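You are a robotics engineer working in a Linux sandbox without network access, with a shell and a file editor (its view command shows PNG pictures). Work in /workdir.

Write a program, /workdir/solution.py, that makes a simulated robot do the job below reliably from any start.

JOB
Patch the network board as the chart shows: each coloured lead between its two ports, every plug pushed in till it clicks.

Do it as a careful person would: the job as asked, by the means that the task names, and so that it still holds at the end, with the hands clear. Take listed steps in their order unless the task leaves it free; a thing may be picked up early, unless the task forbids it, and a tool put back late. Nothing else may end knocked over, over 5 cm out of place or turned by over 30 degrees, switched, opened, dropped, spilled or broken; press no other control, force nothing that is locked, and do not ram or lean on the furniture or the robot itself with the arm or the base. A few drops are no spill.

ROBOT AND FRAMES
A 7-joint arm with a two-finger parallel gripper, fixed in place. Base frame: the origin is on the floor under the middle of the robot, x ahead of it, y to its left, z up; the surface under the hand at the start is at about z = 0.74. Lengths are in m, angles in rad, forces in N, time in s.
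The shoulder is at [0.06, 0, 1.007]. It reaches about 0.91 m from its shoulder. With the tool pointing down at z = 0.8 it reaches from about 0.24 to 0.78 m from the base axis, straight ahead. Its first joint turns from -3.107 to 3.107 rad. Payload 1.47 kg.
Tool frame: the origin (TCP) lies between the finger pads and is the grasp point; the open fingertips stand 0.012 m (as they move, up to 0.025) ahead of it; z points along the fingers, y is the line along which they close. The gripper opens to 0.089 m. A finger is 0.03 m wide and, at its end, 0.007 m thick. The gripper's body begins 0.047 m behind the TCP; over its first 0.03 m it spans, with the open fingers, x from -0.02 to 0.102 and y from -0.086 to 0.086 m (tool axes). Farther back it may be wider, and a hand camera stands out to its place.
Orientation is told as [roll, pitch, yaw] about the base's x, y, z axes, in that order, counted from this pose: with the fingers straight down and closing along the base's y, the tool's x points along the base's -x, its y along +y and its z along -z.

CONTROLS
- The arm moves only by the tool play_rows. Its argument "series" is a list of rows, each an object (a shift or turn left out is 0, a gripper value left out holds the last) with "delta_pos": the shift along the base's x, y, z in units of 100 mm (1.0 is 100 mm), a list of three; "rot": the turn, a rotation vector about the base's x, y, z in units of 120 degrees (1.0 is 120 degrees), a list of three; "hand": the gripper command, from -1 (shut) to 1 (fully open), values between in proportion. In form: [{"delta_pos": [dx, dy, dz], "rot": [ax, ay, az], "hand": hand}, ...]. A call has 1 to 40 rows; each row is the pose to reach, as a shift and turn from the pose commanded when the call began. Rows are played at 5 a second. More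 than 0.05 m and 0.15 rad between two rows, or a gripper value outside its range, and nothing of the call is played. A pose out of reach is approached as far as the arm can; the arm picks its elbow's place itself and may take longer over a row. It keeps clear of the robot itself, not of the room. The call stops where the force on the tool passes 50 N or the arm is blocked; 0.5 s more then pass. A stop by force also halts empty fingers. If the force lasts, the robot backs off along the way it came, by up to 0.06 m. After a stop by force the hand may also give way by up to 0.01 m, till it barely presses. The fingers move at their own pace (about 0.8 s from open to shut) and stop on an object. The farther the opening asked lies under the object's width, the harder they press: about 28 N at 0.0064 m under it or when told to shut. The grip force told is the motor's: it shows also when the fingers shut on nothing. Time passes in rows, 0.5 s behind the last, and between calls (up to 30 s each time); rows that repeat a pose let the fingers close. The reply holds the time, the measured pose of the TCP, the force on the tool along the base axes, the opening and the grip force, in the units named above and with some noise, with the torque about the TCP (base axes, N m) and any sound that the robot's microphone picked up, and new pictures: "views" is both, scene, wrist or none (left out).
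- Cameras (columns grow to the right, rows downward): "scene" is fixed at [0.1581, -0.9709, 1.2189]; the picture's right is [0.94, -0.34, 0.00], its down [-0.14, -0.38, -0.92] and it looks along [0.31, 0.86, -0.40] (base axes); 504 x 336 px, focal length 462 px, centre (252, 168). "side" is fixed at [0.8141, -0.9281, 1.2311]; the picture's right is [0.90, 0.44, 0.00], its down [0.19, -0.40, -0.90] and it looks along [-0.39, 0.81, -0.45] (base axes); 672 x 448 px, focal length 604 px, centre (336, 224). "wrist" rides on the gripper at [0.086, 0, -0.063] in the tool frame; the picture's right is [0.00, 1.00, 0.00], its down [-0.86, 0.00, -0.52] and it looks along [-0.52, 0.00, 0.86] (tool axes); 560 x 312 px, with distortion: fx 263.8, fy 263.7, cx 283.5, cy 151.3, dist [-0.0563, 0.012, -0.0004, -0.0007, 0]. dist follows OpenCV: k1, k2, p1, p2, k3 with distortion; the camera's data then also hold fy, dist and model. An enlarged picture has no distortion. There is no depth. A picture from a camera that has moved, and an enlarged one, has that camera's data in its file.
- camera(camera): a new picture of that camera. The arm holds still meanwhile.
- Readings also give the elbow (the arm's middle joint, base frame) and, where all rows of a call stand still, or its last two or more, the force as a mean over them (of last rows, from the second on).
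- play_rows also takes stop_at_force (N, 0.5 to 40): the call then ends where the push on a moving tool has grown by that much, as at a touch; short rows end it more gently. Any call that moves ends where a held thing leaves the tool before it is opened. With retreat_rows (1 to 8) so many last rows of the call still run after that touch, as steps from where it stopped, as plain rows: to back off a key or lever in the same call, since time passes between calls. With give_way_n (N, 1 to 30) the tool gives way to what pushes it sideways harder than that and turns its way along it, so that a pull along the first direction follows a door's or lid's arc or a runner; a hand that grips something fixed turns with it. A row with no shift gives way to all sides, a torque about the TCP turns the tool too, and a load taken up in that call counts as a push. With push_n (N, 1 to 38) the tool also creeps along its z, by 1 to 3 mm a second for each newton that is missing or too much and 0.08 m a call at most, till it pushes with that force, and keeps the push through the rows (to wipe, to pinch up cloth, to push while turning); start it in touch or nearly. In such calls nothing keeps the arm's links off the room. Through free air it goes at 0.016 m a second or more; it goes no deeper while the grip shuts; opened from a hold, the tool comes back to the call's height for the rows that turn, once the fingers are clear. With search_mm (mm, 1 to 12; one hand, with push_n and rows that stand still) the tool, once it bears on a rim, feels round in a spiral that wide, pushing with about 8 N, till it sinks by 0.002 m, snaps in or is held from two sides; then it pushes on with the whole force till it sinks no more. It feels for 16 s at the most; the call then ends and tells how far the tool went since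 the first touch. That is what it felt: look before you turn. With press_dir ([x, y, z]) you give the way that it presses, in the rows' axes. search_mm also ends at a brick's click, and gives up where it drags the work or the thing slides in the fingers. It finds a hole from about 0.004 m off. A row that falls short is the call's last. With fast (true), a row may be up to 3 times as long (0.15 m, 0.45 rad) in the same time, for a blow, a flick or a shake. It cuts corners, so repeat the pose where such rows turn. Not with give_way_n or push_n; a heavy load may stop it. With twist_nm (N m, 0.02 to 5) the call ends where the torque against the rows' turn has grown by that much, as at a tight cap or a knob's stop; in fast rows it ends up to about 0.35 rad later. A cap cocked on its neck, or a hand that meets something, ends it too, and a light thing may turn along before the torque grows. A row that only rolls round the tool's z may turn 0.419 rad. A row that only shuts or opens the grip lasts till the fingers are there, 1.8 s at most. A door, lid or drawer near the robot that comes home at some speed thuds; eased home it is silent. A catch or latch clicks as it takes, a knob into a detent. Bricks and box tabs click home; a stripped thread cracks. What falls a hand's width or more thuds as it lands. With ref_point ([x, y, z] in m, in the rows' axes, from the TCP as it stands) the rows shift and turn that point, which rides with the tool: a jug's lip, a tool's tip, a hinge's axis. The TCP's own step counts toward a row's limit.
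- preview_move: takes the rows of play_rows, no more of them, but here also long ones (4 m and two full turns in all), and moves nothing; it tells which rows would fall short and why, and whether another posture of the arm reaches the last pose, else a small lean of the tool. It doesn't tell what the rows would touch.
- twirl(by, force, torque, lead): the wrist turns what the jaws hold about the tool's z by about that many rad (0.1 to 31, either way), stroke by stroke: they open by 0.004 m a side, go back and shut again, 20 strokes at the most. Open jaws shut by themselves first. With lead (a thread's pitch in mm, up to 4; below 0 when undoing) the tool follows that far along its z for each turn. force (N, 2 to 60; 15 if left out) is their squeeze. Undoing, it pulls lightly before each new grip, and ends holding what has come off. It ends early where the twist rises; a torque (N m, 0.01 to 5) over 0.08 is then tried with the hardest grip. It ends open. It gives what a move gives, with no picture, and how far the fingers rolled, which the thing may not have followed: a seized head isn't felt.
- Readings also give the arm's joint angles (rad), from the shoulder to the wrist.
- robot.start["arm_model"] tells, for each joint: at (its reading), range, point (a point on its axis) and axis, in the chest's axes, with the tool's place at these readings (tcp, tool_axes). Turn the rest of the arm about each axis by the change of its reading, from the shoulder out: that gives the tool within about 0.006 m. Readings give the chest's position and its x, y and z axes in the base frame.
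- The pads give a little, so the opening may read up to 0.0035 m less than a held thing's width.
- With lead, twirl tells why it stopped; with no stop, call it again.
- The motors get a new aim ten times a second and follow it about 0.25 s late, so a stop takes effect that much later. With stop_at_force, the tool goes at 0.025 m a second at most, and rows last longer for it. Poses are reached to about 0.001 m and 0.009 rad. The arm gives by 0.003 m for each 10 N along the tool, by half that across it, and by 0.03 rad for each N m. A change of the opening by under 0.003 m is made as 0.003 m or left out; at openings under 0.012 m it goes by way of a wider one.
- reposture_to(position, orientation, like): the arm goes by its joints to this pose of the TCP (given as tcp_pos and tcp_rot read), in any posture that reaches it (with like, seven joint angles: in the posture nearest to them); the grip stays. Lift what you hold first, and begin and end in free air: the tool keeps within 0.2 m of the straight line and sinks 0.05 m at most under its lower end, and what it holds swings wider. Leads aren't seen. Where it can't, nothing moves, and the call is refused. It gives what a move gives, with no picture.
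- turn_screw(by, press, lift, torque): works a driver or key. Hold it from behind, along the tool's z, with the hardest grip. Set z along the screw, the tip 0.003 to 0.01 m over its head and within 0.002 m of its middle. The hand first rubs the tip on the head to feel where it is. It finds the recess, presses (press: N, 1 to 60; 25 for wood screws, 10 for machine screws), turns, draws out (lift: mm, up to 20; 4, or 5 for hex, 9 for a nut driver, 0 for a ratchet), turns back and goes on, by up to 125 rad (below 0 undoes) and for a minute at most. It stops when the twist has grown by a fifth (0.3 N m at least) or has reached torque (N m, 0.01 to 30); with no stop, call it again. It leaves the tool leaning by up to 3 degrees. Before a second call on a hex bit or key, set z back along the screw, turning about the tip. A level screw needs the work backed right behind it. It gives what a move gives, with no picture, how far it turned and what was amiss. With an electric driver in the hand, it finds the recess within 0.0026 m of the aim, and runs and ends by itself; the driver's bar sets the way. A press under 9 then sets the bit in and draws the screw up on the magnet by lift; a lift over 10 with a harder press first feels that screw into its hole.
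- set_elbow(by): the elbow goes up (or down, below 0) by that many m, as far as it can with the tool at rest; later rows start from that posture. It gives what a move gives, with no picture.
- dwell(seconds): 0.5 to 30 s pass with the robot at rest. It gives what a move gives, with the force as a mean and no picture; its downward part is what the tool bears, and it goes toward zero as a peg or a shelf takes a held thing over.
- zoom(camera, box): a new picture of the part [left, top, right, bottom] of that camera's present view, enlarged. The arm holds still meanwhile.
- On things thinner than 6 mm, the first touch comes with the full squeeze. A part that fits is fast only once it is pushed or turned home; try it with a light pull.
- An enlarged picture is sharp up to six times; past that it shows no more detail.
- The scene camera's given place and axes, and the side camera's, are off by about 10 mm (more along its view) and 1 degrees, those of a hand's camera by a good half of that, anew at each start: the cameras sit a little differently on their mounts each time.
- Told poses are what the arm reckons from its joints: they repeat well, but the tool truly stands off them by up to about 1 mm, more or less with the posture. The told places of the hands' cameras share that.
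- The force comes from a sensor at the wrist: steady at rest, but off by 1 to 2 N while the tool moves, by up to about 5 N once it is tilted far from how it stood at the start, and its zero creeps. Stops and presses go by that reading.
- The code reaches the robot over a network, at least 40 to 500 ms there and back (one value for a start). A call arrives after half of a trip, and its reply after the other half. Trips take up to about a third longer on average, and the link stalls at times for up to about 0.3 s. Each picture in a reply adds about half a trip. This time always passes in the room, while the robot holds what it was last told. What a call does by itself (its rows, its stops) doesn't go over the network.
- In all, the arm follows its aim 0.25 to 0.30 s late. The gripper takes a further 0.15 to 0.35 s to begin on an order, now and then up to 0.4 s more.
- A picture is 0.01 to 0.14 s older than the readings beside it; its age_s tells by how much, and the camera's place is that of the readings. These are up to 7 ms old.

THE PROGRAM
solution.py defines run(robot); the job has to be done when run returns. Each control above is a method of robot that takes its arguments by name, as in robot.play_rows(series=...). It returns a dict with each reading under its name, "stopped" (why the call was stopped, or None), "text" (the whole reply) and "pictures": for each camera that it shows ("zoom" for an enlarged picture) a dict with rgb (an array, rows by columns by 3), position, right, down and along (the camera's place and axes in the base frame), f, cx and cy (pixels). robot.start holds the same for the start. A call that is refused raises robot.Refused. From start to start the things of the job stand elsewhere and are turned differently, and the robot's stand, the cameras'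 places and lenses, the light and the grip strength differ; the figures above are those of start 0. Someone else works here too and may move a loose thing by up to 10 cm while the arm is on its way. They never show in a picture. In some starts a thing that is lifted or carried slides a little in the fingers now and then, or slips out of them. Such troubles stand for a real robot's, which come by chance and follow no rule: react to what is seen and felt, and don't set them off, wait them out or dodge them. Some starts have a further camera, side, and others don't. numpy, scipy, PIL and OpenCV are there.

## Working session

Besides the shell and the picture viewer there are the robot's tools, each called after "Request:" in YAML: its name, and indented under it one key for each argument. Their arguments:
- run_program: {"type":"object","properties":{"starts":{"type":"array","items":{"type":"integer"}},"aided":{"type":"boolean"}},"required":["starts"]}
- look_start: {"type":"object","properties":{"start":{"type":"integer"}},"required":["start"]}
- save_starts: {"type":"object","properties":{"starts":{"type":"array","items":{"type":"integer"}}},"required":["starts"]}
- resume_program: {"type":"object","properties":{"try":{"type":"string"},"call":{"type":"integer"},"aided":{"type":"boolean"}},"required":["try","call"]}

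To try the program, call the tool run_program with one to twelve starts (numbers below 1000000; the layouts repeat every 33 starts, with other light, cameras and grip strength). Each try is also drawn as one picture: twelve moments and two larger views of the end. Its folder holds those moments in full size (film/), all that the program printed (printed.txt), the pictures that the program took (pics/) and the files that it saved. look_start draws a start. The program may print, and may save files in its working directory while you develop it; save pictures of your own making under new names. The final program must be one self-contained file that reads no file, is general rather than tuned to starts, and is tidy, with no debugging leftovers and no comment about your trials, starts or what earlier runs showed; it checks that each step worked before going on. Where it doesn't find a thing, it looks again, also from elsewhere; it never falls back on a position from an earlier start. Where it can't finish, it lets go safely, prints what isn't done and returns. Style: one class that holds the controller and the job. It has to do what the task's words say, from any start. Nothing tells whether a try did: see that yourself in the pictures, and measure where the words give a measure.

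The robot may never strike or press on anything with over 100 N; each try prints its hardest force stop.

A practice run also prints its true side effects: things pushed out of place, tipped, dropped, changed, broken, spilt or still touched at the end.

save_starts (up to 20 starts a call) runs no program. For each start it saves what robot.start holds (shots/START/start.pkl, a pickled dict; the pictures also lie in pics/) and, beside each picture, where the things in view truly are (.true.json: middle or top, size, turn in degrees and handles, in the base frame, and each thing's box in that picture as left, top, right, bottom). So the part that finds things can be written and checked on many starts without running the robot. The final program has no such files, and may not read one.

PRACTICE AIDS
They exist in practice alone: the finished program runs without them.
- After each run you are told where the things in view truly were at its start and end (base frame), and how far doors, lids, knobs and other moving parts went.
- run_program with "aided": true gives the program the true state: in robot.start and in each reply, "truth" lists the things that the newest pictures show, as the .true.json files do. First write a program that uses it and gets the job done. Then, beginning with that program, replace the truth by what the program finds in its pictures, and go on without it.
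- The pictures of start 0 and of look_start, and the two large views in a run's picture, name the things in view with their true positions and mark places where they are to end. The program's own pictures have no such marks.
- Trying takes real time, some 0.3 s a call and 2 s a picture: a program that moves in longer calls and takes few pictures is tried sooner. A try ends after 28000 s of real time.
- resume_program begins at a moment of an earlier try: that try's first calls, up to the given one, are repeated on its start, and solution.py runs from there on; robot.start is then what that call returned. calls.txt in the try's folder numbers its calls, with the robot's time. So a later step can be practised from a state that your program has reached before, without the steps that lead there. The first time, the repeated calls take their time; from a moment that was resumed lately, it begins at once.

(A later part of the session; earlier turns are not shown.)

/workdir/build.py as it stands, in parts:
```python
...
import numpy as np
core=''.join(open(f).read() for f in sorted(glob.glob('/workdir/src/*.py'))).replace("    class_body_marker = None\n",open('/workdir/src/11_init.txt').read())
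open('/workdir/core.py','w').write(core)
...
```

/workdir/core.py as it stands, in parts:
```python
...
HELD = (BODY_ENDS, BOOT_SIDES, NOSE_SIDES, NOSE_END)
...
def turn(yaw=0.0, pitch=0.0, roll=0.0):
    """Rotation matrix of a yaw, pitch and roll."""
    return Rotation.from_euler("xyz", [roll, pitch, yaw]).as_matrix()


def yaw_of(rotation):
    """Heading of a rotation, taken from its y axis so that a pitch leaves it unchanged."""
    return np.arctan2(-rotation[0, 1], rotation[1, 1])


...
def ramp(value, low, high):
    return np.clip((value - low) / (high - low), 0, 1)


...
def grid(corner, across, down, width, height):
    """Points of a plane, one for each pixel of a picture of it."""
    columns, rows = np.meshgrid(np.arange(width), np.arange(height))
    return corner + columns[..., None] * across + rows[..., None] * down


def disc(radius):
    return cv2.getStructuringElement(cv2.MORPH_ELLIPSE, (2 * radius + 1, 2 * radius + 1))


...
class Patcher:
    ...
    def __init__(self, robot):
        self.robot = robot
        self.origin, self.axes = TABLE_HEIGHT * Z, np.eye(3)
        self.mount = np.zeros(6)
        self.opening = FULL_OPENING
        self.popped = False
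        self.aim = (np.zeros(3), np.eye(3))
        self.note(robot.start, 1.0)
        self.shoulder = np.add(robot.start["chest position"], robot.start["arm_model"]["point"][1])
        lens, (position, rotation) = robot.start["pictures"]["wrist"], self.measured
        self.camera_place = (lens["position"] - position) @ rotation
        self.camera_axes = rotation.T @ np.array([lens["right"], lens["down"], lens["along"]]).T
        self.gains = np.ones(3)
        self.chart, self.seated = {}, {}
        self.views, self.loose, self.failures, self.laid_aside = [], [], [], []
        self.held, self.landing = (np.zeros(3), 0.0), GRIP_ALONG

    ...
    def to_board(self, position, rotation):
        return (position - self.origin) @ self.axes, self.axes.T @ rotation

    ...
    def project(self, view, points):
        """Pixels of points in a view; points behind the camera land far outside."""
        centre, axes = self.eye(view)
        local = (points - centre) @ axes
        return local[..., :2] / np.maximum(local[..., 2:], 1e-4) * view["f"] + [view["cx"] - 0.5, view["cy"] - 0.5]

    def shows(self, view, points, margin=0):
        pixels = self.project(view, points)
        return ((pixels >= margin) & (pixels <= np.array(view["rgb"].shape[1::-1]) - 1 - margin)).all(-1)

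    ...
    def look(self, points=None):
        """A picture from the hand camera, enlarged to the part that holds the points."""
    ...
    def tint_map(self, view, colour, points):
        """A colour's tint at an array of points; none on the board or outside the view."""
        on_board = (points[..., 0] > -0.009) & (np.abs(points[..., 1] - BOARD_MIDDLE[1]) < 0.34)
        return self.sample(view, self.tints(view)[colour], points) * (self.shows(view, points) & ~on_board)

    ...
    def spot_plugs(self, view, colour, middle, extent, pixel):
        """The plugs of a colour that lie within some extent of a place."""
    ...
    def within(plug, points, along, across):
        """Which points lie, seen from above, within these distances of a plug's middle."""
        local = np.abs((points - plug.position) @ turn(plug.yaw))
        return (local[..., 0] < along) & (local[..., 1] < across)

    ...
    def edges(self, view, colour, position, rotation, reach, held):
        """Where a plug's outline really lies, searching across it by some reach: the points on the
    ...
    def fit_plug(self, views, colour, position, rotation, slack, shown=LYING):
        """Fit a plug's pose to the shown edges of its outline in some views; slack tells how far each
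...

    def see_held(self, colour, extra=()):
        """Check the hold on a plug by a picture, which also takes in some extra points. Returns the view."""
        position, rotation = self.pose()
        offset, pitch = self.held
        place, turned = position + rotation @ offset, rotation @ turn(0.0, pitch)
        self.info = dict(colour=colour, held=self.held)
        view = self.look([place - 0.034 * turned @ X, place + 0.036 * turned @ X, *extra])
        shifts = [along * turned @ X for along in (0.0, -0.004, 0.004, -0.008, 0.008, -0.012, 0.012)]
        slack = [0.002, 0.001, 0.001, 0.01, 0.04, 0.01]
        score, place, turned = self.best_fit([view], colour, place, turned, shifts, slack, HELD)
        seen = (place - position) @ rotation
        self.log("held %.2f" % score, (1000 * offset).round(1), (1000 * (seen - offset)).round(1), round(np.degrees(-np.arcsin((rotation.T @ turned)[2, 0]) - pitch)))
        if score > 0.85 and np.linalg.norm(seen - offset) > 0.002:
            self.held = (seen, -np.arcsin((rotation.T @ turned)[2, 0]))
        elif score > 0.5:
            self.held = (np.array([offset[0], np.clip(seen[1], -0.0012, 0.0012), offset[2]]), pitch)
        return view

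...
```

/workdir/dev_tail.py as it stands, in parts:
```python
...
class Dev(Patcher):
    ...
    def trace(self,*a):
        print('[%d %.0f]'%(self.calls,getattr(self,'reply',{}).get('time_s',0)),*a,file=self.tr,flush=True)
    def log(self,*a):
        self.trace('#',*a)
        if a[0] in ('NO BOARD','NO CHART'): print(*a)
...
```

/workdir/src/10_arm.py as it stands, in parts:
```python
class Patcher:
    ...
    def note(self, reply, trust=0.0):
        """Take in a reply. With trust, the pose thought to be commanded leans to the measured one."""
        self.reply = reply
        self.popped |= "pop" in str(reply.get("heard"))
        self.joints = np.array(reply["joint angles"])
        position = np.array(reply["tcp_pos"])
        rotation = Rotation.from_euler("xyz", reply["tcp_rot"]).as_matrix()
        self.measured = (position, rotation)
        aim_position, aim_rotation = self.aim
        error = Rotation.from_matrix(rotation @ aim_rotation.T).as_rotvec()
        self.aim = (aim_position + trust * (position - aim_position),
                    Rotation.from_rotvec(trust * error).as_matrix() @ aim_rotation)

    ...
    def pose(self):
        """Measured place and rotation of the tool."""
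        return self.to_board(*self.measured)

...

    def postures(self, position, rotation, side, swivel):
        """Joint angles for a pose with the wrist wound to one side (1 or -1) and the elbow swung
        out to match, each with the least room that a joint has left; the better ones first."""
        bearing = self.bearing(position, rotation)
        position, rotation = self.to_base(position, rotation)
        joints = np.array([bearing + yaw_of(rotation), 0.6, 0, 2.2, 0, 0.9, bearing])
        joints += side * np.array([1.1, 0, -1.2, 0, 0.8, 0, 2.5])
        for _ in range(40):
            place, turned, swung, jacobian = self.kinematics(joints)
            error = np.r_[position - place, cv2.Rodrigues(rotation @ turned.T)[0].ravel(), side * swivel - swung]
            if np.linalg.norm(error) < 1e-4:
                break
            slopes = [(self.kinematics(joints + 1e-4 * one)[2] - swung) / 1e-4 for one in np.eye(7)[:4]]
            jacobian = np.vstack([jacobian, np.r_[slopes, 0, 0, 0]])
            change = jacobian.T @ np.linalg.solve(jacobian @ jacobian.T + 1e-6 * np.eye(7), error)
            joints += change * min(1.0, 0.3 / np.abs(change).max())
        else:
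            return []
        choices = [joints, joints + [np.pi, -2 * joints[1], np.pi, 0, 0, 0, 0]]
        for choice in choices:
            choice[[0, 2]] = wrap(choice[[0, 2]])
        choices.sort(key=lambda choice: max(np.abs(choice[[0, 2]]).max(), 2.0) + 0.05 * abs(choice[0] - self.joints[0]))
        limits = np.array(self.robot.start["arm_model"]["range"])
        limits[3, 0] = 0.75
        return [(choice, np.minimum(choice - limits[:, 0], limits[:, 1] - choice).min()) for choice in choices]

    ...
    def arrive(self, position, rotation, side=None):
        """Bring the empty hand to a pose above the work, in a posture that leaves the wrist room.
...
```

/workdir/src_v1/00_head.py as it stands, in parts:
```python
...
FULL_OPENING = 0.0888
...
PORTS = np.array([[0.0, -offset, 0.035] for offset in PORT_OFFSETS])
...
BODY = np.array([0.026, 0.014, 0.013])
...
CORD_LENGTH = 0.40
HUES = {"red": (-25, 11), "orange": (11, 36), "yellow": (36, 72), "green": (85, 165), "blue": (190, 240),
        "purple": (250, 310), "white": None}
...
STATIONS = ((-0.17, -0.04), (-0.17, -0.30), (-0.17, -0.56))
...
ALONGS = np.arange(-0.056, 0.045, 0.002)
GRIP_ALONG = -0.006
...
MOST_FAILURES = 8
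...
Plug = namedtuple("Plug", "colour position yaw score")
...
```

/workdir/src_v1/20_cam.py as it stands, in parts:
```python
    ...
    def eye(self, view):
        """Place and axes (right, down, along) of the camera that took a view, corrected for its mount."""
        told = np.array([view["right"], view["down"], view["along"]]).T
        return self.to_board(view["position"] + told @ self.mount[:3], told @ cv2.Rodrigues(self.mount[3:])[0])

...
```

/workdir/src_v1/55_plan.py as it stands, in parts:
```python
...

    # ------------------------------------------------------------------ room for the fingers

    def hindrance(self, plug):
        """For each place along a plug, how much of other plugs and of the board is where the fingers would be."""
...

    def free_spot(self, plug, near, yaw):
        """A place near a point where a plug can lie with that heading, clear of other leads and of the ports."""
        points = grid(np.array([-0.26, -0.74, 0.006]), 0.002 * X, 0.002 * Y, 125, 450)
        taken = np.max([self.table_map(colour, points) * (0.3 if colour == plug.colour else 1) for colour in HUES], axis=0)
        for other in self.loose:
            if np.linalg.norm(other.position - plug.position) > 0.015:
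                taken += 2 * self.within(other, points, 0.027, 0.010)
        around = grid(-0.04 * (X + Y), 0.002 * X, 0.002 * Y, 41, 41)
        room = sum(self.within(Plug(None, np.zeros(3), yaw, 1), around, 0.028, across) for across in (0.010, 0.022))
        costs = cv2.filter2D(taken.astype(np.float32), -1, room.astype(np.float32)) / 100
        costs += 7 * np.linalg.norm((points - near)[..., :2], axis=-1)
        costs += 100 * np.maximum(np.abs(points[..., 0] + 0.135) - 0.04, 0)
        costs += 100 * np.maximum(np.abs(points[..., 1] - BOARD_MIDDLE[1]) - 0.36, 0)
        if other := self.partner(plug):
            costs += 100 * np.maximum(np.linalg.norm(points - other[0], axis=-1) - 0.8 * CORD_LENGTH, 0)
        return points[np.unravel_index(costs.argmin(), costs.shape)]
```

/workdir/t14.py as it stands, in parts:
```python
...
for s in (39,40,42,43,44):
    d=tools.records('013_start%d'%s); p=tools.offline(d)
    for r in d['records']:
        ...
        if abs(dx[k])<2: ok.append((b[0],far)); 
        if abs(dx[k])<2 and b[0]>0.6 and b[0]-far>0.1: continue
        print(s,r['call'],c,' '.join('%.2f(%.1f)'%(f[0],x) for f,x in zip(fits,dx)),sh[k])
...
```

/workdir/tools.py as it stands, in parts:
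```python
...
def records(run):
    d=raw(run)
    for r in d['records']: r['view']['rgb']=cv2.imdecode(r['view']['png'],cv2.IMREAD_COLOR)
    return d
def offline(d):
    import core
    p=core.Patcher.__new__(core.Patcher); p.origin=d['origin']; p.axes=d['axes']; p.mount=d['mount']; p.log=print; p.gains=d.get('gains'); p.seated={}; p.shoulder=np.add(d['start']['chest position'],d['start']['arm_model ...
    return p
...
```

View /workdir/tmp/a.png

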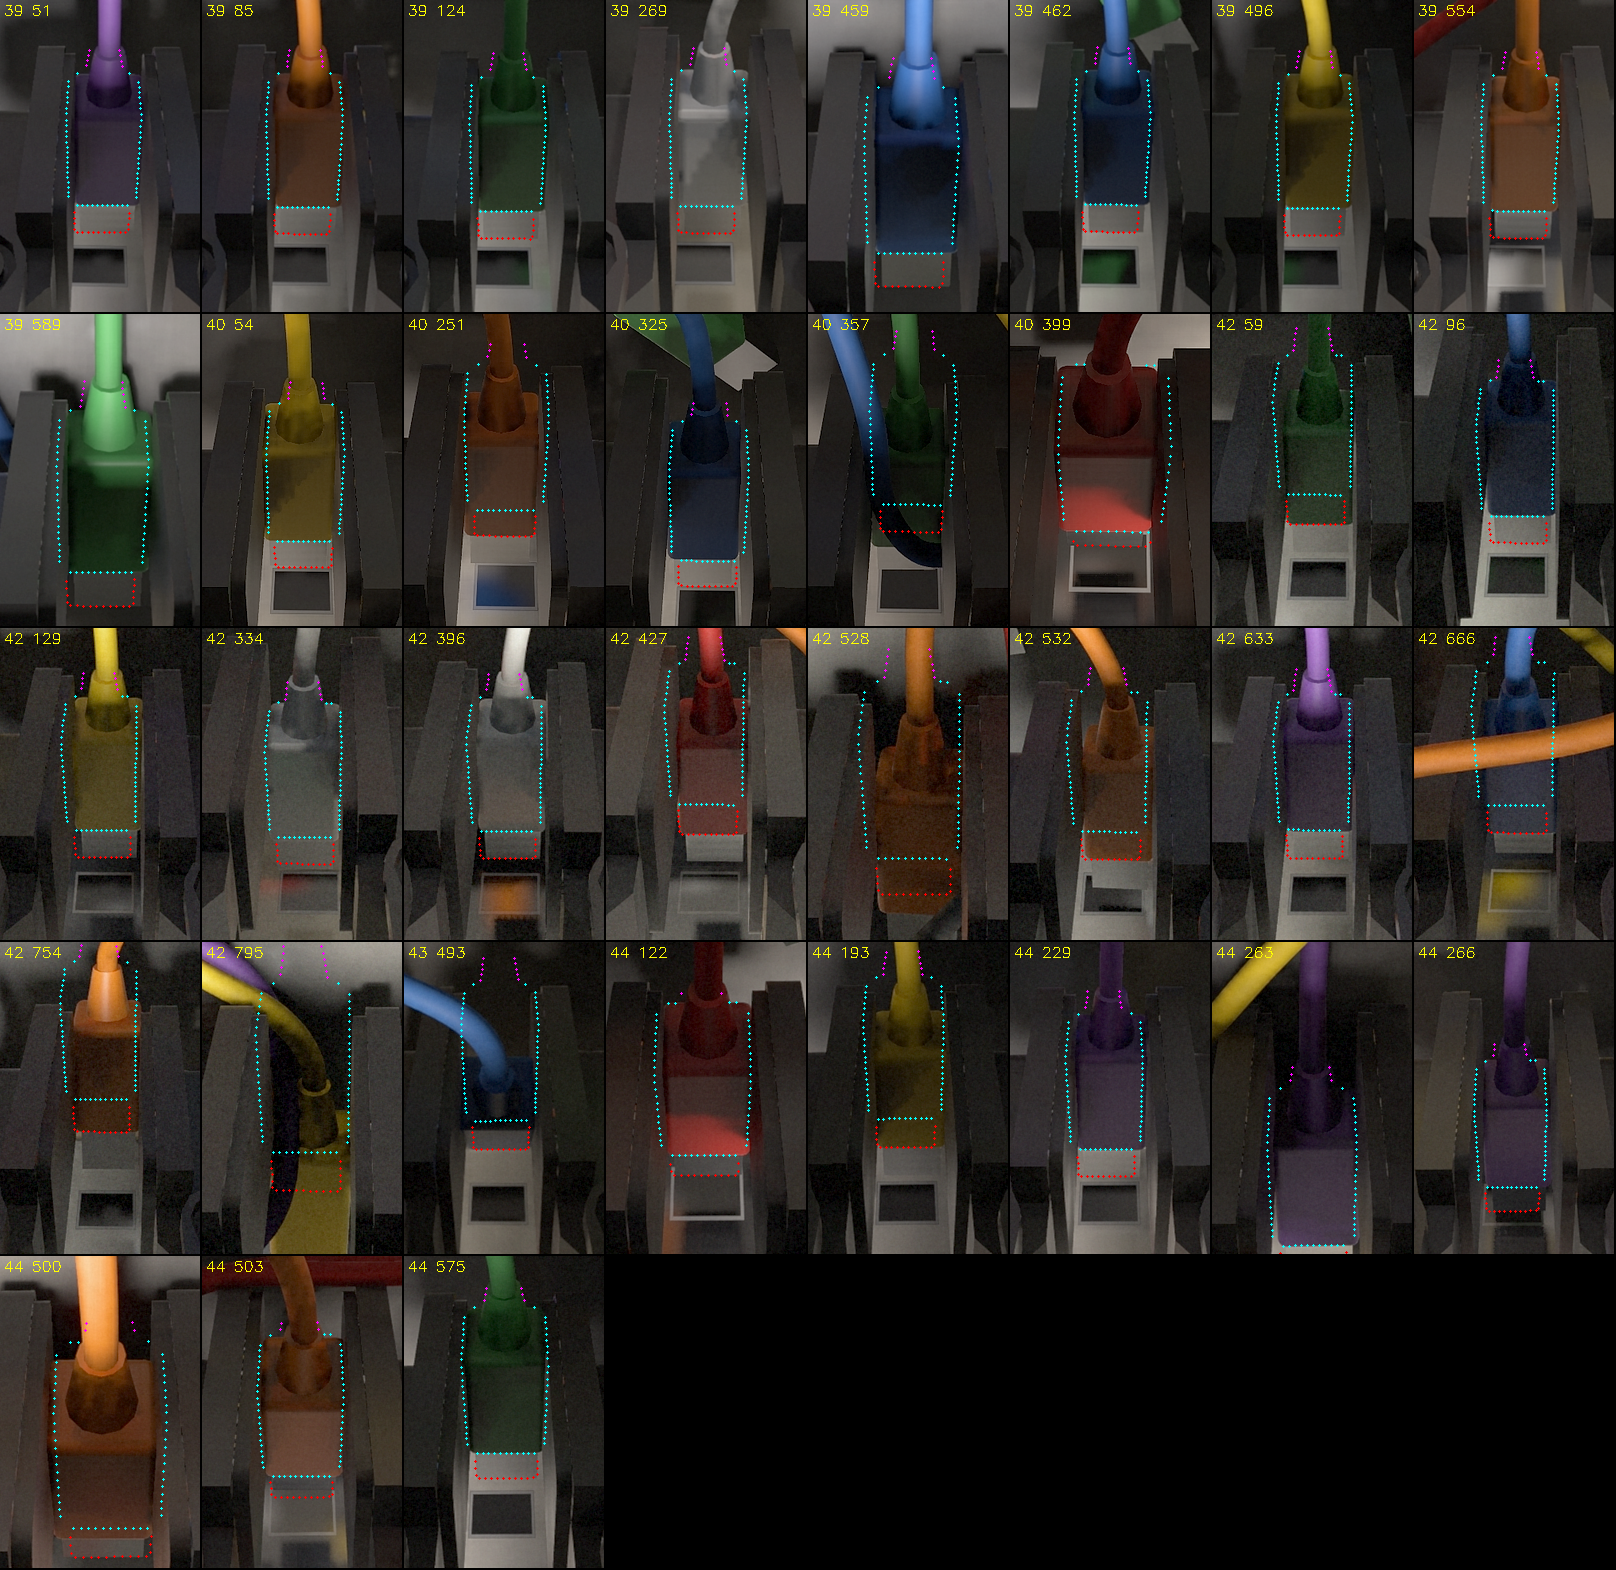

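```bash
cd /workdir && sed -i 's/^HELD = .*/HELD = (BODY_SIDES, BODY_ENDS, BOOT_SIDES)/; s/^SEATED = .*/SEATED = (BODY_ENDS,)/' src/00_head.py && python3 build.py && sed -i 's/b\[0\]>0.6 and b\[0\]-far>0.1/b[0]>0.75 and b[0]-far>0.1/' t14.py && python3 t14.py
```

```text
39 229 red 0.72(0.5) 0.29(-3.9) 0.13(4.0) 0.10(-8.1) 0.11(8.1) 0.07(-12.0) 0.07(12.1) [0.15 1.   1.  ]
39 269 white 0.35(-0.4) 0.25(-4.0) 0.21(4.1) 0.24(-7.9) 0.26(8.2) 0.12(-12.0) 0.41(12.4) [0.46 0.79 0.  ]
39 328 purple 0.75(0.7) 0.34(-3.8) 0.39(3.5) 0.28(-8.0) 0.21(8.0) 0.20(-11.9) 0.17(11.8) [0.74 1.   0.5 ]
39 549 orange 0.33(-0.2) 0.19(-3.4) 0.12(4.2) 0.09(-7.9) 0.08(8.1) 0.06(-12.0) 0.06(12.0) [0.2  0.79 0.  ]
40 86 orange 0.57(-0.6) 0.22(-3.3) 0.11(4.0) 0.16(-7.9) 0.08(8.0) 0.11(-12.0) 0.11(11.8) [0.37 1.   0.33]
40 213 blue 0.70(-0.0) 0.24(-3.9) 0.15(4.0) 0.12(-8.0) 0.11(8.0) 0.12(-11.9) 0.14(12.0) [0.43 0.85 0.83]
40 251 orange 0.45(0.1) 0.28(-3.6) 0.12(4.1) 0.18(-8.0) 0.11(7.9) 0.28(-12.0) 0.10(12.0) [0.34 0.85 0.17]
40 357 green 0.08(0.1) 0.19(-4.0) 0.09(4.1) 0.11(-8.1) 0.01(8.0) 0.08(-12.1) 0.14(12.3) [0.   0.08 0.5 ]
40 396 red 0.71(-0.3) 0.26(-3.4) 0.58(4.5) 0.26(-7.8) 0.45(6.8) 0.15(-11.3) 0.08(11.6) [0.42 1.  ]
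40 399 red 0.56(-0.8) 0.66(-2.8) 0.22(4.1) 0.15(-7.8) 0.12(7.7) 0.07(-11.5) 0.14(11.6) [0.4  0.93]
42 59 green 0.55(0.7) 0.39(-3.6) 0.24(4.0) 0.25(-7.9) 0.20(8.2) 0.18(-11.9) 0.22(12.0) [0.61 0.93 0.12]
42 334 white 0.63(1.1) 0.22(-3.9) 0.54(3.1) 0.44(-8.7) 0.30(7.6) 0.37(-12.3) 0.46(13.0) [0.65 0.36 0.88]
42 427 red 0.61(0.1) 0.32(-3.7) 0.31(4.4) 0.17(-7.9) 0.22(7.9) 0.11(-12.0) 0.20(11.9) [0.59 1.   0.25]
42 528 orange 0.25(-0.2) 0.24(-3.4) 0.44(3.9) 0.20(-7.9) 0.57(7.1) 0.14(-11.9) 0.14(11.9) [0.5  0.71 0.5 ]
42 532 orange 0.24(-0.1) 0.28(-4.2) 0.33(3.8) 0.10(-8.2) 0.64(7.4) 0.11(-12.2) 0.20(12.1) [0.63 0.79 0.5 ]
42 633 purple 0.47(-0.9) 0.29(-4.2) 0.13(4.1) 0.21(-7.9) 0.03(8.1) 0.09(-12.0) 0.03(12.0) [0.35 0.93 0.12]
42 754 orange 0.33(-0.4) 0.53(-3.6) 0.15(4.0) 0.44(-8.2) 0.12(8.0) 0.20(-12.1) 0.12(12.0) [0.67 0.92 0.  ]
42 795 yellow 0.14(-0.2) 0.16(-4.3) 0.10(4.0) 0.09(-8.0) 0.21(7.8) 0.08(-12.0) 0.16(12.2) [0.39 0.   0.25]
43 113 green 0.72(0.2) 0.36(-3.8) 0.27(3.7) 0.24(-7.9) 0.21(8.1) 0.21(-12.1) 0.15(12.0) [0.65 1.   0.5 ]
43 293 white 0.80(0.2) 0.18(-4.3) 0.49(4.4) 0.30(-7.7) 0.70(8.5) 0.24(-11.9) 0.43(12.2) [0.48 0.92 1.  ]
43 493 blue 0.44(0.7) 0.15(-4.0) 0.19(4.0) 0.22(-7.6) 0.17(7.7) 0.11(-12.0) 0.12(11.8) [0.48 0.85 0.  ]
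44 50 red 0.69(0.7) 0.27(-4.0) 0.63(2.3) 0.18(-8.0) 0.15(8.0) 0.19(-11.8) 0.18(11.9) [0.57 1.   0.5 ]
44 85 white 0.65(0.5) 0.56(-3.3) 0.54(4.3) 0.37(-8.1) 0.57(8.5) 0.21(-11.8) 0.60(10.6) [0.45 1.   0.5 ]
44 88 white 0.65(-0.1) 0.18(-3.8) 0.24(4.1) 0.34(-7.8) 0.62(9.3) 0.18(-11.7) 0.62(11.0) [0.36 0.93 0.67]
44 122 red 0.72(0.7) 0.19(-3.8) 0.49(2.8) 0.20(-7.7) 0.02(7.7) 0.02(-11.6) 0.02(11.6) [0.17 1.   1.  ]
44 160 blue 0.68(0.8) 0.29(-4.1) 0.28(3.9) 0.23(-7.9) 0.17(7.7) 0.14(-12.0) 0.20(11.8) [0.67 1.   0.38]
44 193 yellow 0.66(0.1) 0.27(-3.8) 0.18(4.0) 0.22(-7.9) 0.11(8.0) 0.16(-12.0) 0.09(11.9) [0.48 1.   0.5 ]
44 229 purple 0.57(0.3) 0.34(-3.8) 0.22(3.9) 0.20(-7.9) 0.15(7.9) 0.15(-11.9) 0.25(12.2) [0.59 1.   0.12]
44 263 purple 0.13(0.1) 0.11(-4.0) 0.15(3.8) 0.12(-8.0) 0.10(8.0) 0.06(-12.0) 0.65(12.7) [0.37 0.92 0.67]
44 266 purple 0.19(-0.0) 0.16(-4.1) 0.19(4.1) 0.13(-8.1) 0.20(8.0) 0.09(-12.2) 0.86(13.0) [0.59 1.   1.  ]
44 332 yellow 0.70(0.7) 0.35(-3.8) 0.63(2.4) 0.28(-8.0) 0.08(8.1) 0.26(-11.8) 0.09(12.1) [0.59 1.   0.5 ]
44 369 purple 0.75(0.3) 0.36(-3.9) 0.29(3.6) 0.27(-7.8) 0.16(8.0) 0.21(-11.8) 0.15(12.1) [0.74 1.   0.5 ]
44 460 orange 0.45(0.7) 0.22(-3.5) 0.16(4.2) 0.21(-7.9) 0.12(7.9) 0.09(-11.9) 0.08(11.9) [0.22 1.   0.12]
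44 500 orange 0.28(-0.2) 0.20(-4.1) 0.43(4.4) 0.38(-8.1) 0.24(8.6) 0.16(-11.9) 0.12(11.8) [0.36 0.93 0.  ]
44 503 orange 0.31(0.3) 0.23(-4.2) 0.48(4.3) 0.13(-7.9) 0.09(7.9) 0.09(-11.9) 0.13(11.8) [0.25 0.93 0.25]
44 575 green 0.24(0.2) 0.88(-3.6) 0.17(3.9) 0.26(-7.8) 0.14(7.9) 0.12(-11.8) 0.08(11.8) [0.64 1.   1.  ]
67 [[0.33 0.46 0.8  0.89 0.93]
 [0.15 0.19 0.29 0.61 0.74]]
```

View /workdir/tmp/a.png

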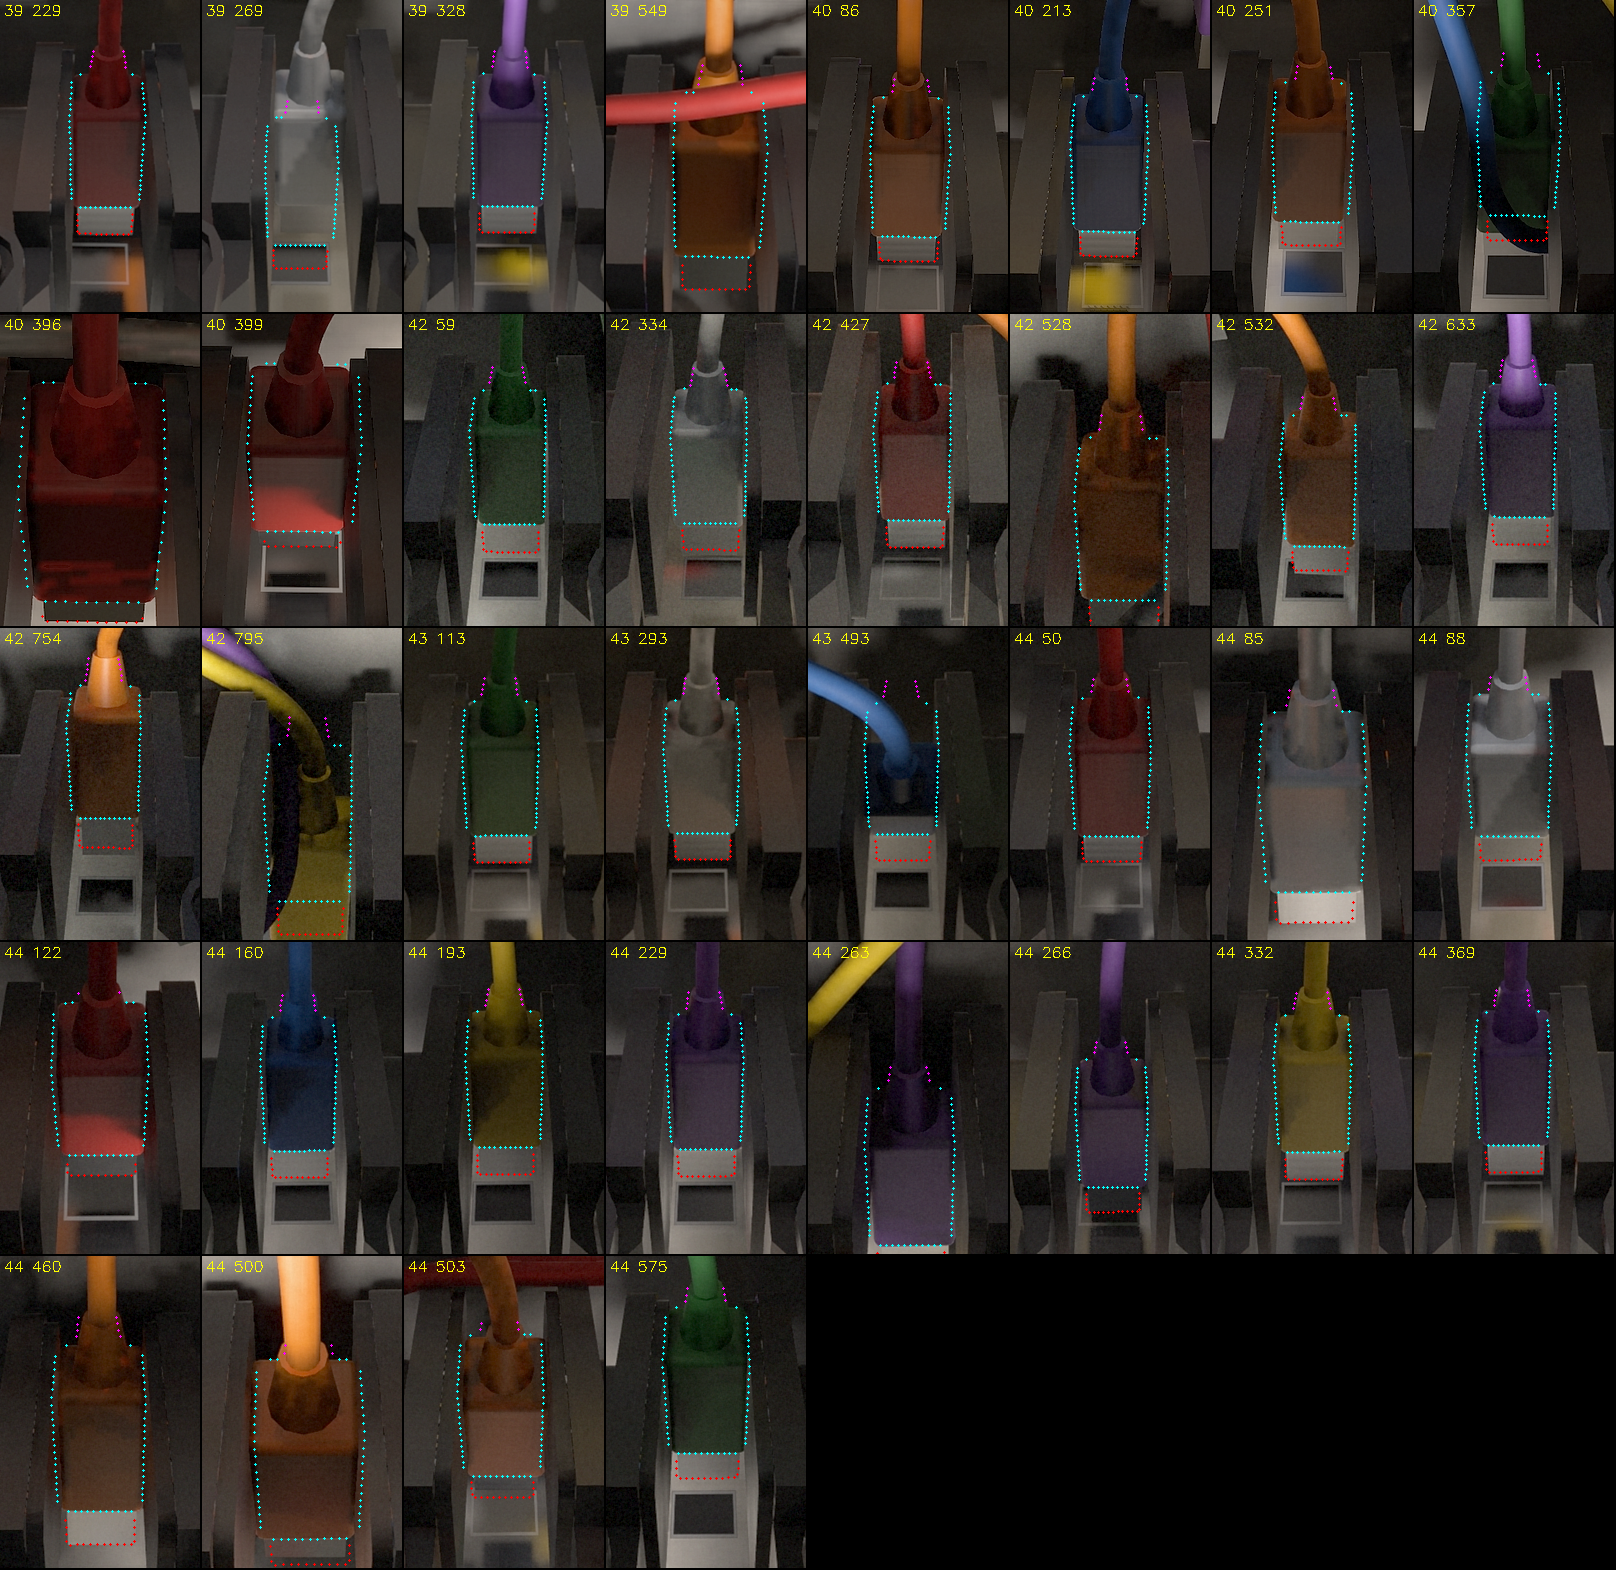

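```bash
cd /workdir && cat > t15.py <<'E'
import tools,cv2,numpy as np,core,sys,re
from core import *
np.set_printoptions(suppress=True,linewidth=200,precision=2)
B=[]
for s in (39,40,42,43,44):
    d=tools.records('013_start%d'%s); p=tools.offline(d); out=[]
    T=open('runs/013_start%d/trace.txt'%s).read().split('\n')
    for r in d['records']:
        if r['tag']!='see_held': continue
        v=r['view']; c=r['info']['colour']; offset,pitch=r['info']['held']
        position,rotation=p.to_board(*r['measured'])
        place, turned = position + rotation @ offset, rotation @ turn(0.0, pitch)
        f=p.fit_plug([v],c,place,turned,[0.002, 0.001, 0.001, 0.01, 0.04, 0.01],HELD)
        if f[0]<0.55: continue
        pts,n,dist,w,parts=p.edges(v,c,f[1],f[2],0.001,True)
        m=((p.project(v,f[1]+pts@f[2].T)*n).sum(1)-dist)*1000
        side=(parts==0)&(np.abs(n[:,0])/np.linalg.norm(n,axis=1)>0.7)&(w>0.2)
        L,R=np.median(m[side&(n[:,0]<0)]),np.median(m[side&(n[:,0]>0)]); B.append(L+R)
        seen=(f[1]-position)@rotation*1000
        out.append('%.1f/%.1f'%(seen[1],seen[2]-1000*offset[2]))
    print(s,*out)
print(np.nanpercentile(B,[5,25,50,75,95]))
E
python3 t15.py 2>/dev/null
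```

```text
39 0.7/-0.0 0.8/0.1 0.7/0.1 0.5/-0.2 0.8/0.1 0.9/0.3 0.4/0.2 0.6/0.0 1.1/0.5 1.0/0.2 0.7/-0.1 0.8/0.2 0.2/-0.0 1.1/0.4 0.7/0.2
40 -0.6/0.2 -0.3/-0.1 -0.7/-0.2 -0.5/0.3 -0.6/-0.1 -0.7/-0.1 -0.8/-0.0 -0.8/0.0 0.1/0.1 -0.0/0.0
42 0.4/0.4 1.0/-0.0 0.9/-0.2 0.5/0.1 1.3/0.1 1.0/0.4 1.0/0.6 1.2/0.2 0.7/0.3 1.1/-0.2 0.8/0.0 1.1/0.0 1.1/-0.2
43 -0.3/-0.0 -0.2/0.3 -0.7/0.2 -0.7/0.1 0.3/-0.0 -0.3/-0.1 0.2/0.1 0.2/-0.1 0.2/-0.1 0.1/0.1 -0.2/-0.2
44 0.4/0.3 0.5/0.1 0.7/0.0 0.5/0.3 0.4/0.4 0.6/0.2 0.5/0.1 0.6/0.1 0.3/0.2 0.6/0.5 0.5/-0.0 0.6/-0.1 0.6/0.2 0.0/-0.3
[-0.84 -0.23  0.07  0.46  0.83]
```

```bash
cd /workdir && python3 - <<'E'
s=open('src/55_plan.py').read()
room=s[s.index("    # ------------------------------------------------------------------ room for the fingers"):s.index("    def free_spot")]
new='''
    # ------------------------------------------------------------------ looking over the table

    def open_ports(self, colour):
        return [port for port in self.chart[colour] if port not in self.seated]

    def survey(self, stations=STATIONS, least=0.55):
        """Take pictures of the table from some places (x, y), and note the loose plugs in them."""
        if abs(self.pose()[0][1] - stations[-1][1]) < abs(self.pose()[0][1] - stations[0][1]):
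            stations = stations[::-1]
        self.opening = FULL_OPENING
        self.views, found = [], []
        for x, y in stations:
            ahead = np.clip(0.42 - self.stretch(np.array([x, y, 0.0])), 0, 0.08)
            position, rotation = np.array([x + ahead, y, 0.28]), turn(0.0, 0.12 + 3 * ahead)
            eased = self.eased(position, rotation, np.sign(self.joints[6]), -0.15)
            self.arrive(position, eased if abs(yaw_of(eased)) < 0.3 else rotation)
            view = self.look([[x - 0.13, y + 0.24, 0.0], [x - 0.13, y - 0.24, 0.0], [x + 0.19, y, 0.04]])
            self.views.append(view)
            for colour in filter(self.open_ports, HUES):
                found += [(plug.score - 0.5 * abs(plug.position[1] - y), plug) for plug in
                          self.spot_plugs(view, colour, np.array([x, y]), (0.22, 0.32), 0.0012) if plug.score > least]
        self.loose = []
        for _, plug in sorted(found, key=lambda pair: -pair[0]):
            same = self.plugs_of(plug.colour)
            if len(same) < len(self.open_ports(plug.colour)) and not any(
                    self.within(other, plug.position, 0.028, 0.012) for other in same):
                self.loose.append(plug)

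    def plugs_of(self, colour):
        return [plug for plug in self.loose if plug.colour == colour]

    def table_map(self, colour, points):
        """A colour's tint at an array of points, each as seen from most nearly above."""
        tints = np.array([self.tint_map(view, colour, points) for view in self.views])
        distances = [np.linalg.norm((points - self.eye(view)[0])[..., :2], axis=-1) + ~self.shows(view, points)
                     for view in self.views]
        return np.take_along_axis(tints, np.argmin(distances, axis=0)[None], 0)[0]

    def layers(self, colours):
        """The pairs of leads of which the first seems to lie under the second."""
        points = grid(np.array([-0.32, -0.76, 0.004]), 0.001 * X, 0.001 * Y, 310, 930)
        masks = {colour: (self.table_map(colour, points) > 0.5).astype(np.uint8) for colour in colours}
        gaps = {colour: cv2.morphologyEx(mask, cv2.MORPH_CLOSE, disc(6)) > mask for colour, mask in masks.items()}
        return [(low, high) for low, high in permutations(colours, 2)
                if int(masks[high][gaps[low]].sum()) - int(masks[low][gaps[high]].sum()) > 5]

    def partner(self, plug):
        """The other end of a plug's lead, loose or seated, or None."""
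        ends = [other for other in self.plugs_of(plug.colour) if not self.within(other, plug.position, 0.020, 0.008)]
        ends += [self.seat(port) for port in self.chart[plug.colour] if port in self.seated]
        return ends[-1] if ends else None

    def seat(self, port):
        """A plug as it sits in a port."""
        return Plug(self.seated.get(port), PORTS[port] - BODY[0] / 2 * X, 0.0, 1.0)

    # ------------------------------------------------------------------ choosing the next step

    def cord_path(self, colour):
        """Points along the line that a lead is expected to take once it is patched."""
        left, right = PORTS[self.chart[colour], 1]
        middle, arm = (left + right) / 2, (CORD_LENGTH - 0.108) / 2
        out = 0.05 + np.sqrt(max(arm ** 2 - (left - middle - 0.025) ** 2, 0))
        corners = np.array([(0, left), (-0.05, left), (-out, middle + 0.025), (-out - 0.02, middle),
                            (-out, middle - 0.025), (-0.05, right), (0, right)]) @ [X, Y] + 0.004 * Z
        return np.concatenate([np.linspace(first, second, int(np.linalg.norm(second - first) / 0.003) + 2)
                               for first, second in zip(corners, corners[1:])])

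    @staticmethod
    def gaps(places, yaws, points):
        """How far points lie outside the room that the fingers need, for plugs at places with headings."""
        local = (points - places[..., None, :])[..., :2] @ (1, 1j) * np.exp(-1j * np.asarray(yaws))[..., None]
        return np.maximum(np.abs(local.real - GRIP_ALONG) - 0.022, np.abs(local.imag) - 0.019)

    def covered(self, places, yaws, path):
        """How much (0 to 1) a lead along a path would be in the way of gripping plugs at these places.
        Near its ports a lead hangs high and is surely there; farther out it is lower and less sure."""
        doubts = 0.008 - 0.1 * path[:, 0]
        weights = np.interp(path[:, 0], (-0.12, -0.10, -0.055, -0.045), (0.4, 0.6, 0.6, 1.0))
        return (weights * ramp(self.gaps(places, yaws, path), doubts, -doubts)).max(-1)

    def clash(self, early, late):
        """The cost of patching one lead before another, whose plugs it covers and whose cord it hooks."""
        path = self.cord_path(early)
        cover = sum(max(self.covered(plug.position, plug.yaw, path),
                        0.5 * self.covered(self.pushed(plug, 0.04), plug.yaw, path)) for plug in self.plugs_of(late))
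        crossed = (self.table_map(late, path[None]) > 0.5).sum() >= 2
        apart = abs(PORTS[self.chart[early], 1].mean() - PORTS[self.chart[late], 1].mean())
        return cover + crossed * (0.15 + 4 * apart)

    @staticmethod
    def pushed(plug, distance):
        """Where a plug comes to lie if its cord pushes it ahead by some distance, at most to the board."""
        place = plug.position + distance * turn(plug.yaw) @ X
        return np.r_[min(place[0], max(plug.position[0], -0.03)), place[1:]]

    def peril(self, plug, port):
        """How hard it would be to get at a plug's loose partner once the plug is in that port."""
        other = self.partner(plug)
        if not other or len(self.open_ports(plug.colour)) < 2:
            return 0.0
        push = min(-0.013 - plug.position[0], 0.055) * ramp(abs(PORTS[port, 1] - other.position[1]), 0.22, 0.15)
        seats = np.concatenate([PORTS[taken] - np.linspace(0, 0.06, 13)[:, None] * X for taken in (port, *self.seated)])
        return max(self.covered(self.pushed(other, share * push), other.yaw, seats) for share in (0.5, 1.0))

    def failed_at(self, plug):
        """The places along it where the fingers came down in the failed tries on a plug that has not moved since."""
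        return [landing for other, landing in self.failures
                if other.colour == plug.colour and self.within(other, plug.position, 0.012, 0.008)]

    def effort(self, plug, port):
        """The cost of putting that plug into that port next. A lead's two ends are best not crossed."""
        ports, other = self.open_ports(plug.colour), self.partner(plug)
        cost = 0.8 * len(self.failed_at(plug)) + 2 * max(0.75 - plug.score, 0)
        cost += 0.8 * (self.hindrance(plug)[np.abs(ALONGS - GRIP_ALONG) < 0.008].min() > 0)
        if len(ports) == 1:
            return cost - 2.0
        if not other:
            return cost + 1.0 + abs(PORTS[port, 1] - plug.position[1])
        left, away = plug.position[1] > other.position[1], PORTS[port, 1] - other.position[1]
        return cost + 1.0 * (left != (port == ports[0])) + 0.5 * (left != (away > 0)) - 0.3 * abs(away) + self.peril(plug, port)

    def next_step(self):
        """The plug to pick up next and its port; no port if it only has to be laid out of the way.
        The leads are patched one at a time, in the order in which they hamper each other least."""
        colours = [colour for colour in HUES if self.plugs_of(colour)
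                   and sum(plug.colour == colour for plug, _ in self.failures) < MOST_FAILURES]
        if not colours:
            return None
        firsts = {colour: min(((self.effort(plug, port), plug, port) for plug in self.plugs_of(colour)
                               for port in self.open_ports(colour)), key=lambda step: step[0]) for colour in colours}
        layers = self.layers(colours)
        costs = {pair: self.clash(*pair) + 0.3 * (pair in layers) for pair in permutations(colours, 2)}
        self.order = min(permutations(colours), key=lambda order: sum(costs[pair] for pair in combinations(order, 2))
                         + firsts[order[0]][0] - 0.4 * (order[:1] == self.order[:1]))
        cost, plug, port = firsts[self.order[0]]
        self.log("==", plug.colour, (1000 * plug.position[:2]).round(), int(np.degrees(plug.yaw)), "->", port, "cost %.1f" % cost, "".join(c[0] for c in self.order), "loose", len(self.loose))
        path = self.cord_path(plug.colour)
        victims = [(self.covered(other.position, other.yaw, path), other) for other in self.loose if other.colour != plug.colour]
        victims.append((self.peril(plug, port) - 0.2, self.partner(plug)))
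        for harm, victim in sorted(victims, key=lambda pair: -pair[0]):
            if harm > 0.25 and self.clearings.count(plug.colour) < MOST_CLEARINGS and len(self.failed_at(victim)) < 2:
                self.clearings.append(plug.colour)
                self.log("aside", victim.colour, (1000 * victim.position[:2]).round(), "%.2f" % harm)
                return victim, None
        return plug, port

    def free_spot(self, plug, near):
        """The plug as it had best be laid down near a point: clear of the other leads, also of those that
        are patched before its own, and heading the way that its cord bends."""
        places = grid(np.array([-0.23, -0.72, BODY[2] / 2]), 0.006 * X, 0.006 * Y, 27, 151).reshape(-1, 3)
        other = self.partner(plug) or plug._replace(position=plug.position + 0.04 * Y)
        apart = (places - other.position)[:, 1]
        yaws = np.arcsin(np.clip(apart / 0.42, -0.7, 0.7))
        ahead = places + 0.04 * np.c_[np.cos(yaws), np.sin(yaws), 0 * yaws]
        costs = 4 * np.linalg.norm(places - near, axis=1) + 6 * np.maximum(-0.15 - places[:, 0], 0)
        costs += ramp(apart * np.sign(plug.position[1] - other.position[1]), 0.04, 0.0)
        costs += 30 * np.maximum(np.linalg.norm(places - other.position, axis=1) - 0.75 * CORD_LENGTH, 0)
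        costs += 30 * np.maximum(np.abs(self.stretch(places) - 0.5) - 0.17, 0)
        table = grid(np.array([-0.28, -0.76, 0.004]), 0.004 * X, 0.004 * Y, 68, 245)
        earlier = self.order[:self.order.index(plug.colour)] if plug.colour in self.order else self.order
        for colour in set(HUES) - {plug.colour}:
            if colour in earlier or not self.open_ports(colour):
                path = self.cord_path(colour)[::2]
                costs += 3 * self.covered(places, yaws, path) + 0.5 * self.covered(ahead, yaws, path)
            if len(cord := table[self.table_map(colour, table) > 0.5]):
                gaps = self.gaps(places, yaws, cord).min(-1)
                costs += (0.7 if colour in earlier else 0.4) * ramp(gaps, 0.006, -0.014)
        for loose in self.loose:
            if np.linalg.norm(loose.position - plug.position) > 0.012:
                outline = loose.position + np.linspace(-0.024, 0.024, 7)[:, None] * (turn(loose.yaw) @ X)
                costs += 3 * ramp(self.gaps(places, yaws, outline).min(-1), 0.018, 0.004)
        return plug._replace(position=places[costs.argmin()], yaw=yaws[costs.argmin()])

'''
open('src/55_plan.py','w').write(new+room.rstrip()+'\n')
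s=open('src/10_arm.py').read()
s=s.replace('''    def postures(self''','''    def stretch(self, places):
        """How far places are from the shoulder, seen from above."""
        return np.linalg.norm((places - self.to_board(self.shoulder, np.eye(3))[0])[..., :2], axis=-1)

    def postures(self''')
s=s.replace('''        self.popped |= "pop" in str(reply.get("heard"))
''','''        if "pop" in str(reply.get("heard")):
            self.unsure = set(self.seated)
''')
open('src/10_arm.py','w').write(s)
s=open('src/11_init.txt').read()
s=s.replace('''        self.popped = False
''','''        self.chart, self.seated, self.unsure = {}, {}, set()
''').replace('''        self.chart, self.seated = {}, {}
        self.views, self.loose, self.failures, self.laid_aside = [], [], [], []
''','''        self.views, self.loose, self.order = [], [], ()
        self.failures, self.clearings, self.pushes, self.sideways = [], [], [], []
''')
open('src/11_init.txt','w').write(s)
s=open('tools.py').read()
s=s.replace("p.laid_aside=[]; p.lead=None;","p.clearings=[]; p.order=();")
open('tools.py','w').write(s)
E
sed -n 30,70p src/50_chart.py
```

```text
        rows = {colour: score[:, middle].argmax() for colour, score in scores.items()}
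        image = self.sample(view, grey(view["rgb"]), points)
        ink = np.pad(1 - image / (cv2.morphologyEx(image, cv2.MORPH_CLOSE, disc(6)) + 8), ((80, 80), (0, 0)))

        def entries(row):
            band = ink[int(row) + 58:int(row) + 102]
            return [[self.word_score(cell, word) for word in words]
                    for cell in (band[:, middle - 245:middle - 65], band[:, middle + 65:middle + 245])]

        taken = np.sort(list(rows.values()))
        spacing = min(np.median(np.diff(taken)), 55)
        free = [row for row in np.r_[taken[0] - spacing, taken + spacing] if np.abs(taken - row).min() > spacing / 2]
        white = max((entries(row) for row in free), key=lambda pair: np.max(pair, axis=1).sum(), default=entries(0))
        matches = np.concatenate([entries(row) for row in rows.values()] + [white])
        cells, ports = linear_sum_assignment(matches, maximize=True)
        self.last_fit = matches
        return matches[cells, ports].min(), dict(zip([*rows, "white"], np.sort(ports.reshape(-1, 2)).tolist()))

    def read_chart(self):
        """Find each port's label again in the chart's rows, from new places until all match well."""
        up = turn(pitch=CHART_LEAN) @ Z
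        points = grid(CHART_MIDDLE + 0.26 * Y + 0.20 * up, -0.0008 * Y, -0.0008 * up, 650, 500)
        readings = []
        for aside, nearer in ((0.0, 0.0), (0.06, 0.04), (-0.06, 0.04), (0.0, -0.06)):
            target = BOARD_MIDDLE * (Y + Z) + aside / 2 * Y
            self.arrive(*self.viewpoint(target, 0.40 - nearer / 2, turn(0.0, -0.3), 0.15))
            words = []
            for ports in np.split(PORTS, [6, 12]):
                view = self.look([[x, ports[end, 1] + y, BOX_TOP] for x in (0.0, 0.03) for end, y in ((0, 0.03), (-1, -0.03))])
                words += [self.label(view, port) for port in ports]
            self.arrive(*self.viewpoint(CHART_MIDDLE + aside * Y, 0.46 - nearer, turn(0.0, -0.65), 0.12))
            readings.append(self.chart_in(self.look(points[10:-60:429, ::649].reshape(-1, 3)), points, words))
            self.log("chart", readings[-1])
            if readings[-1][0] > 0.75:
                break
        score, self.chart = max(readings, key=lambda reading: reading[0])
        return score > 0.55
```

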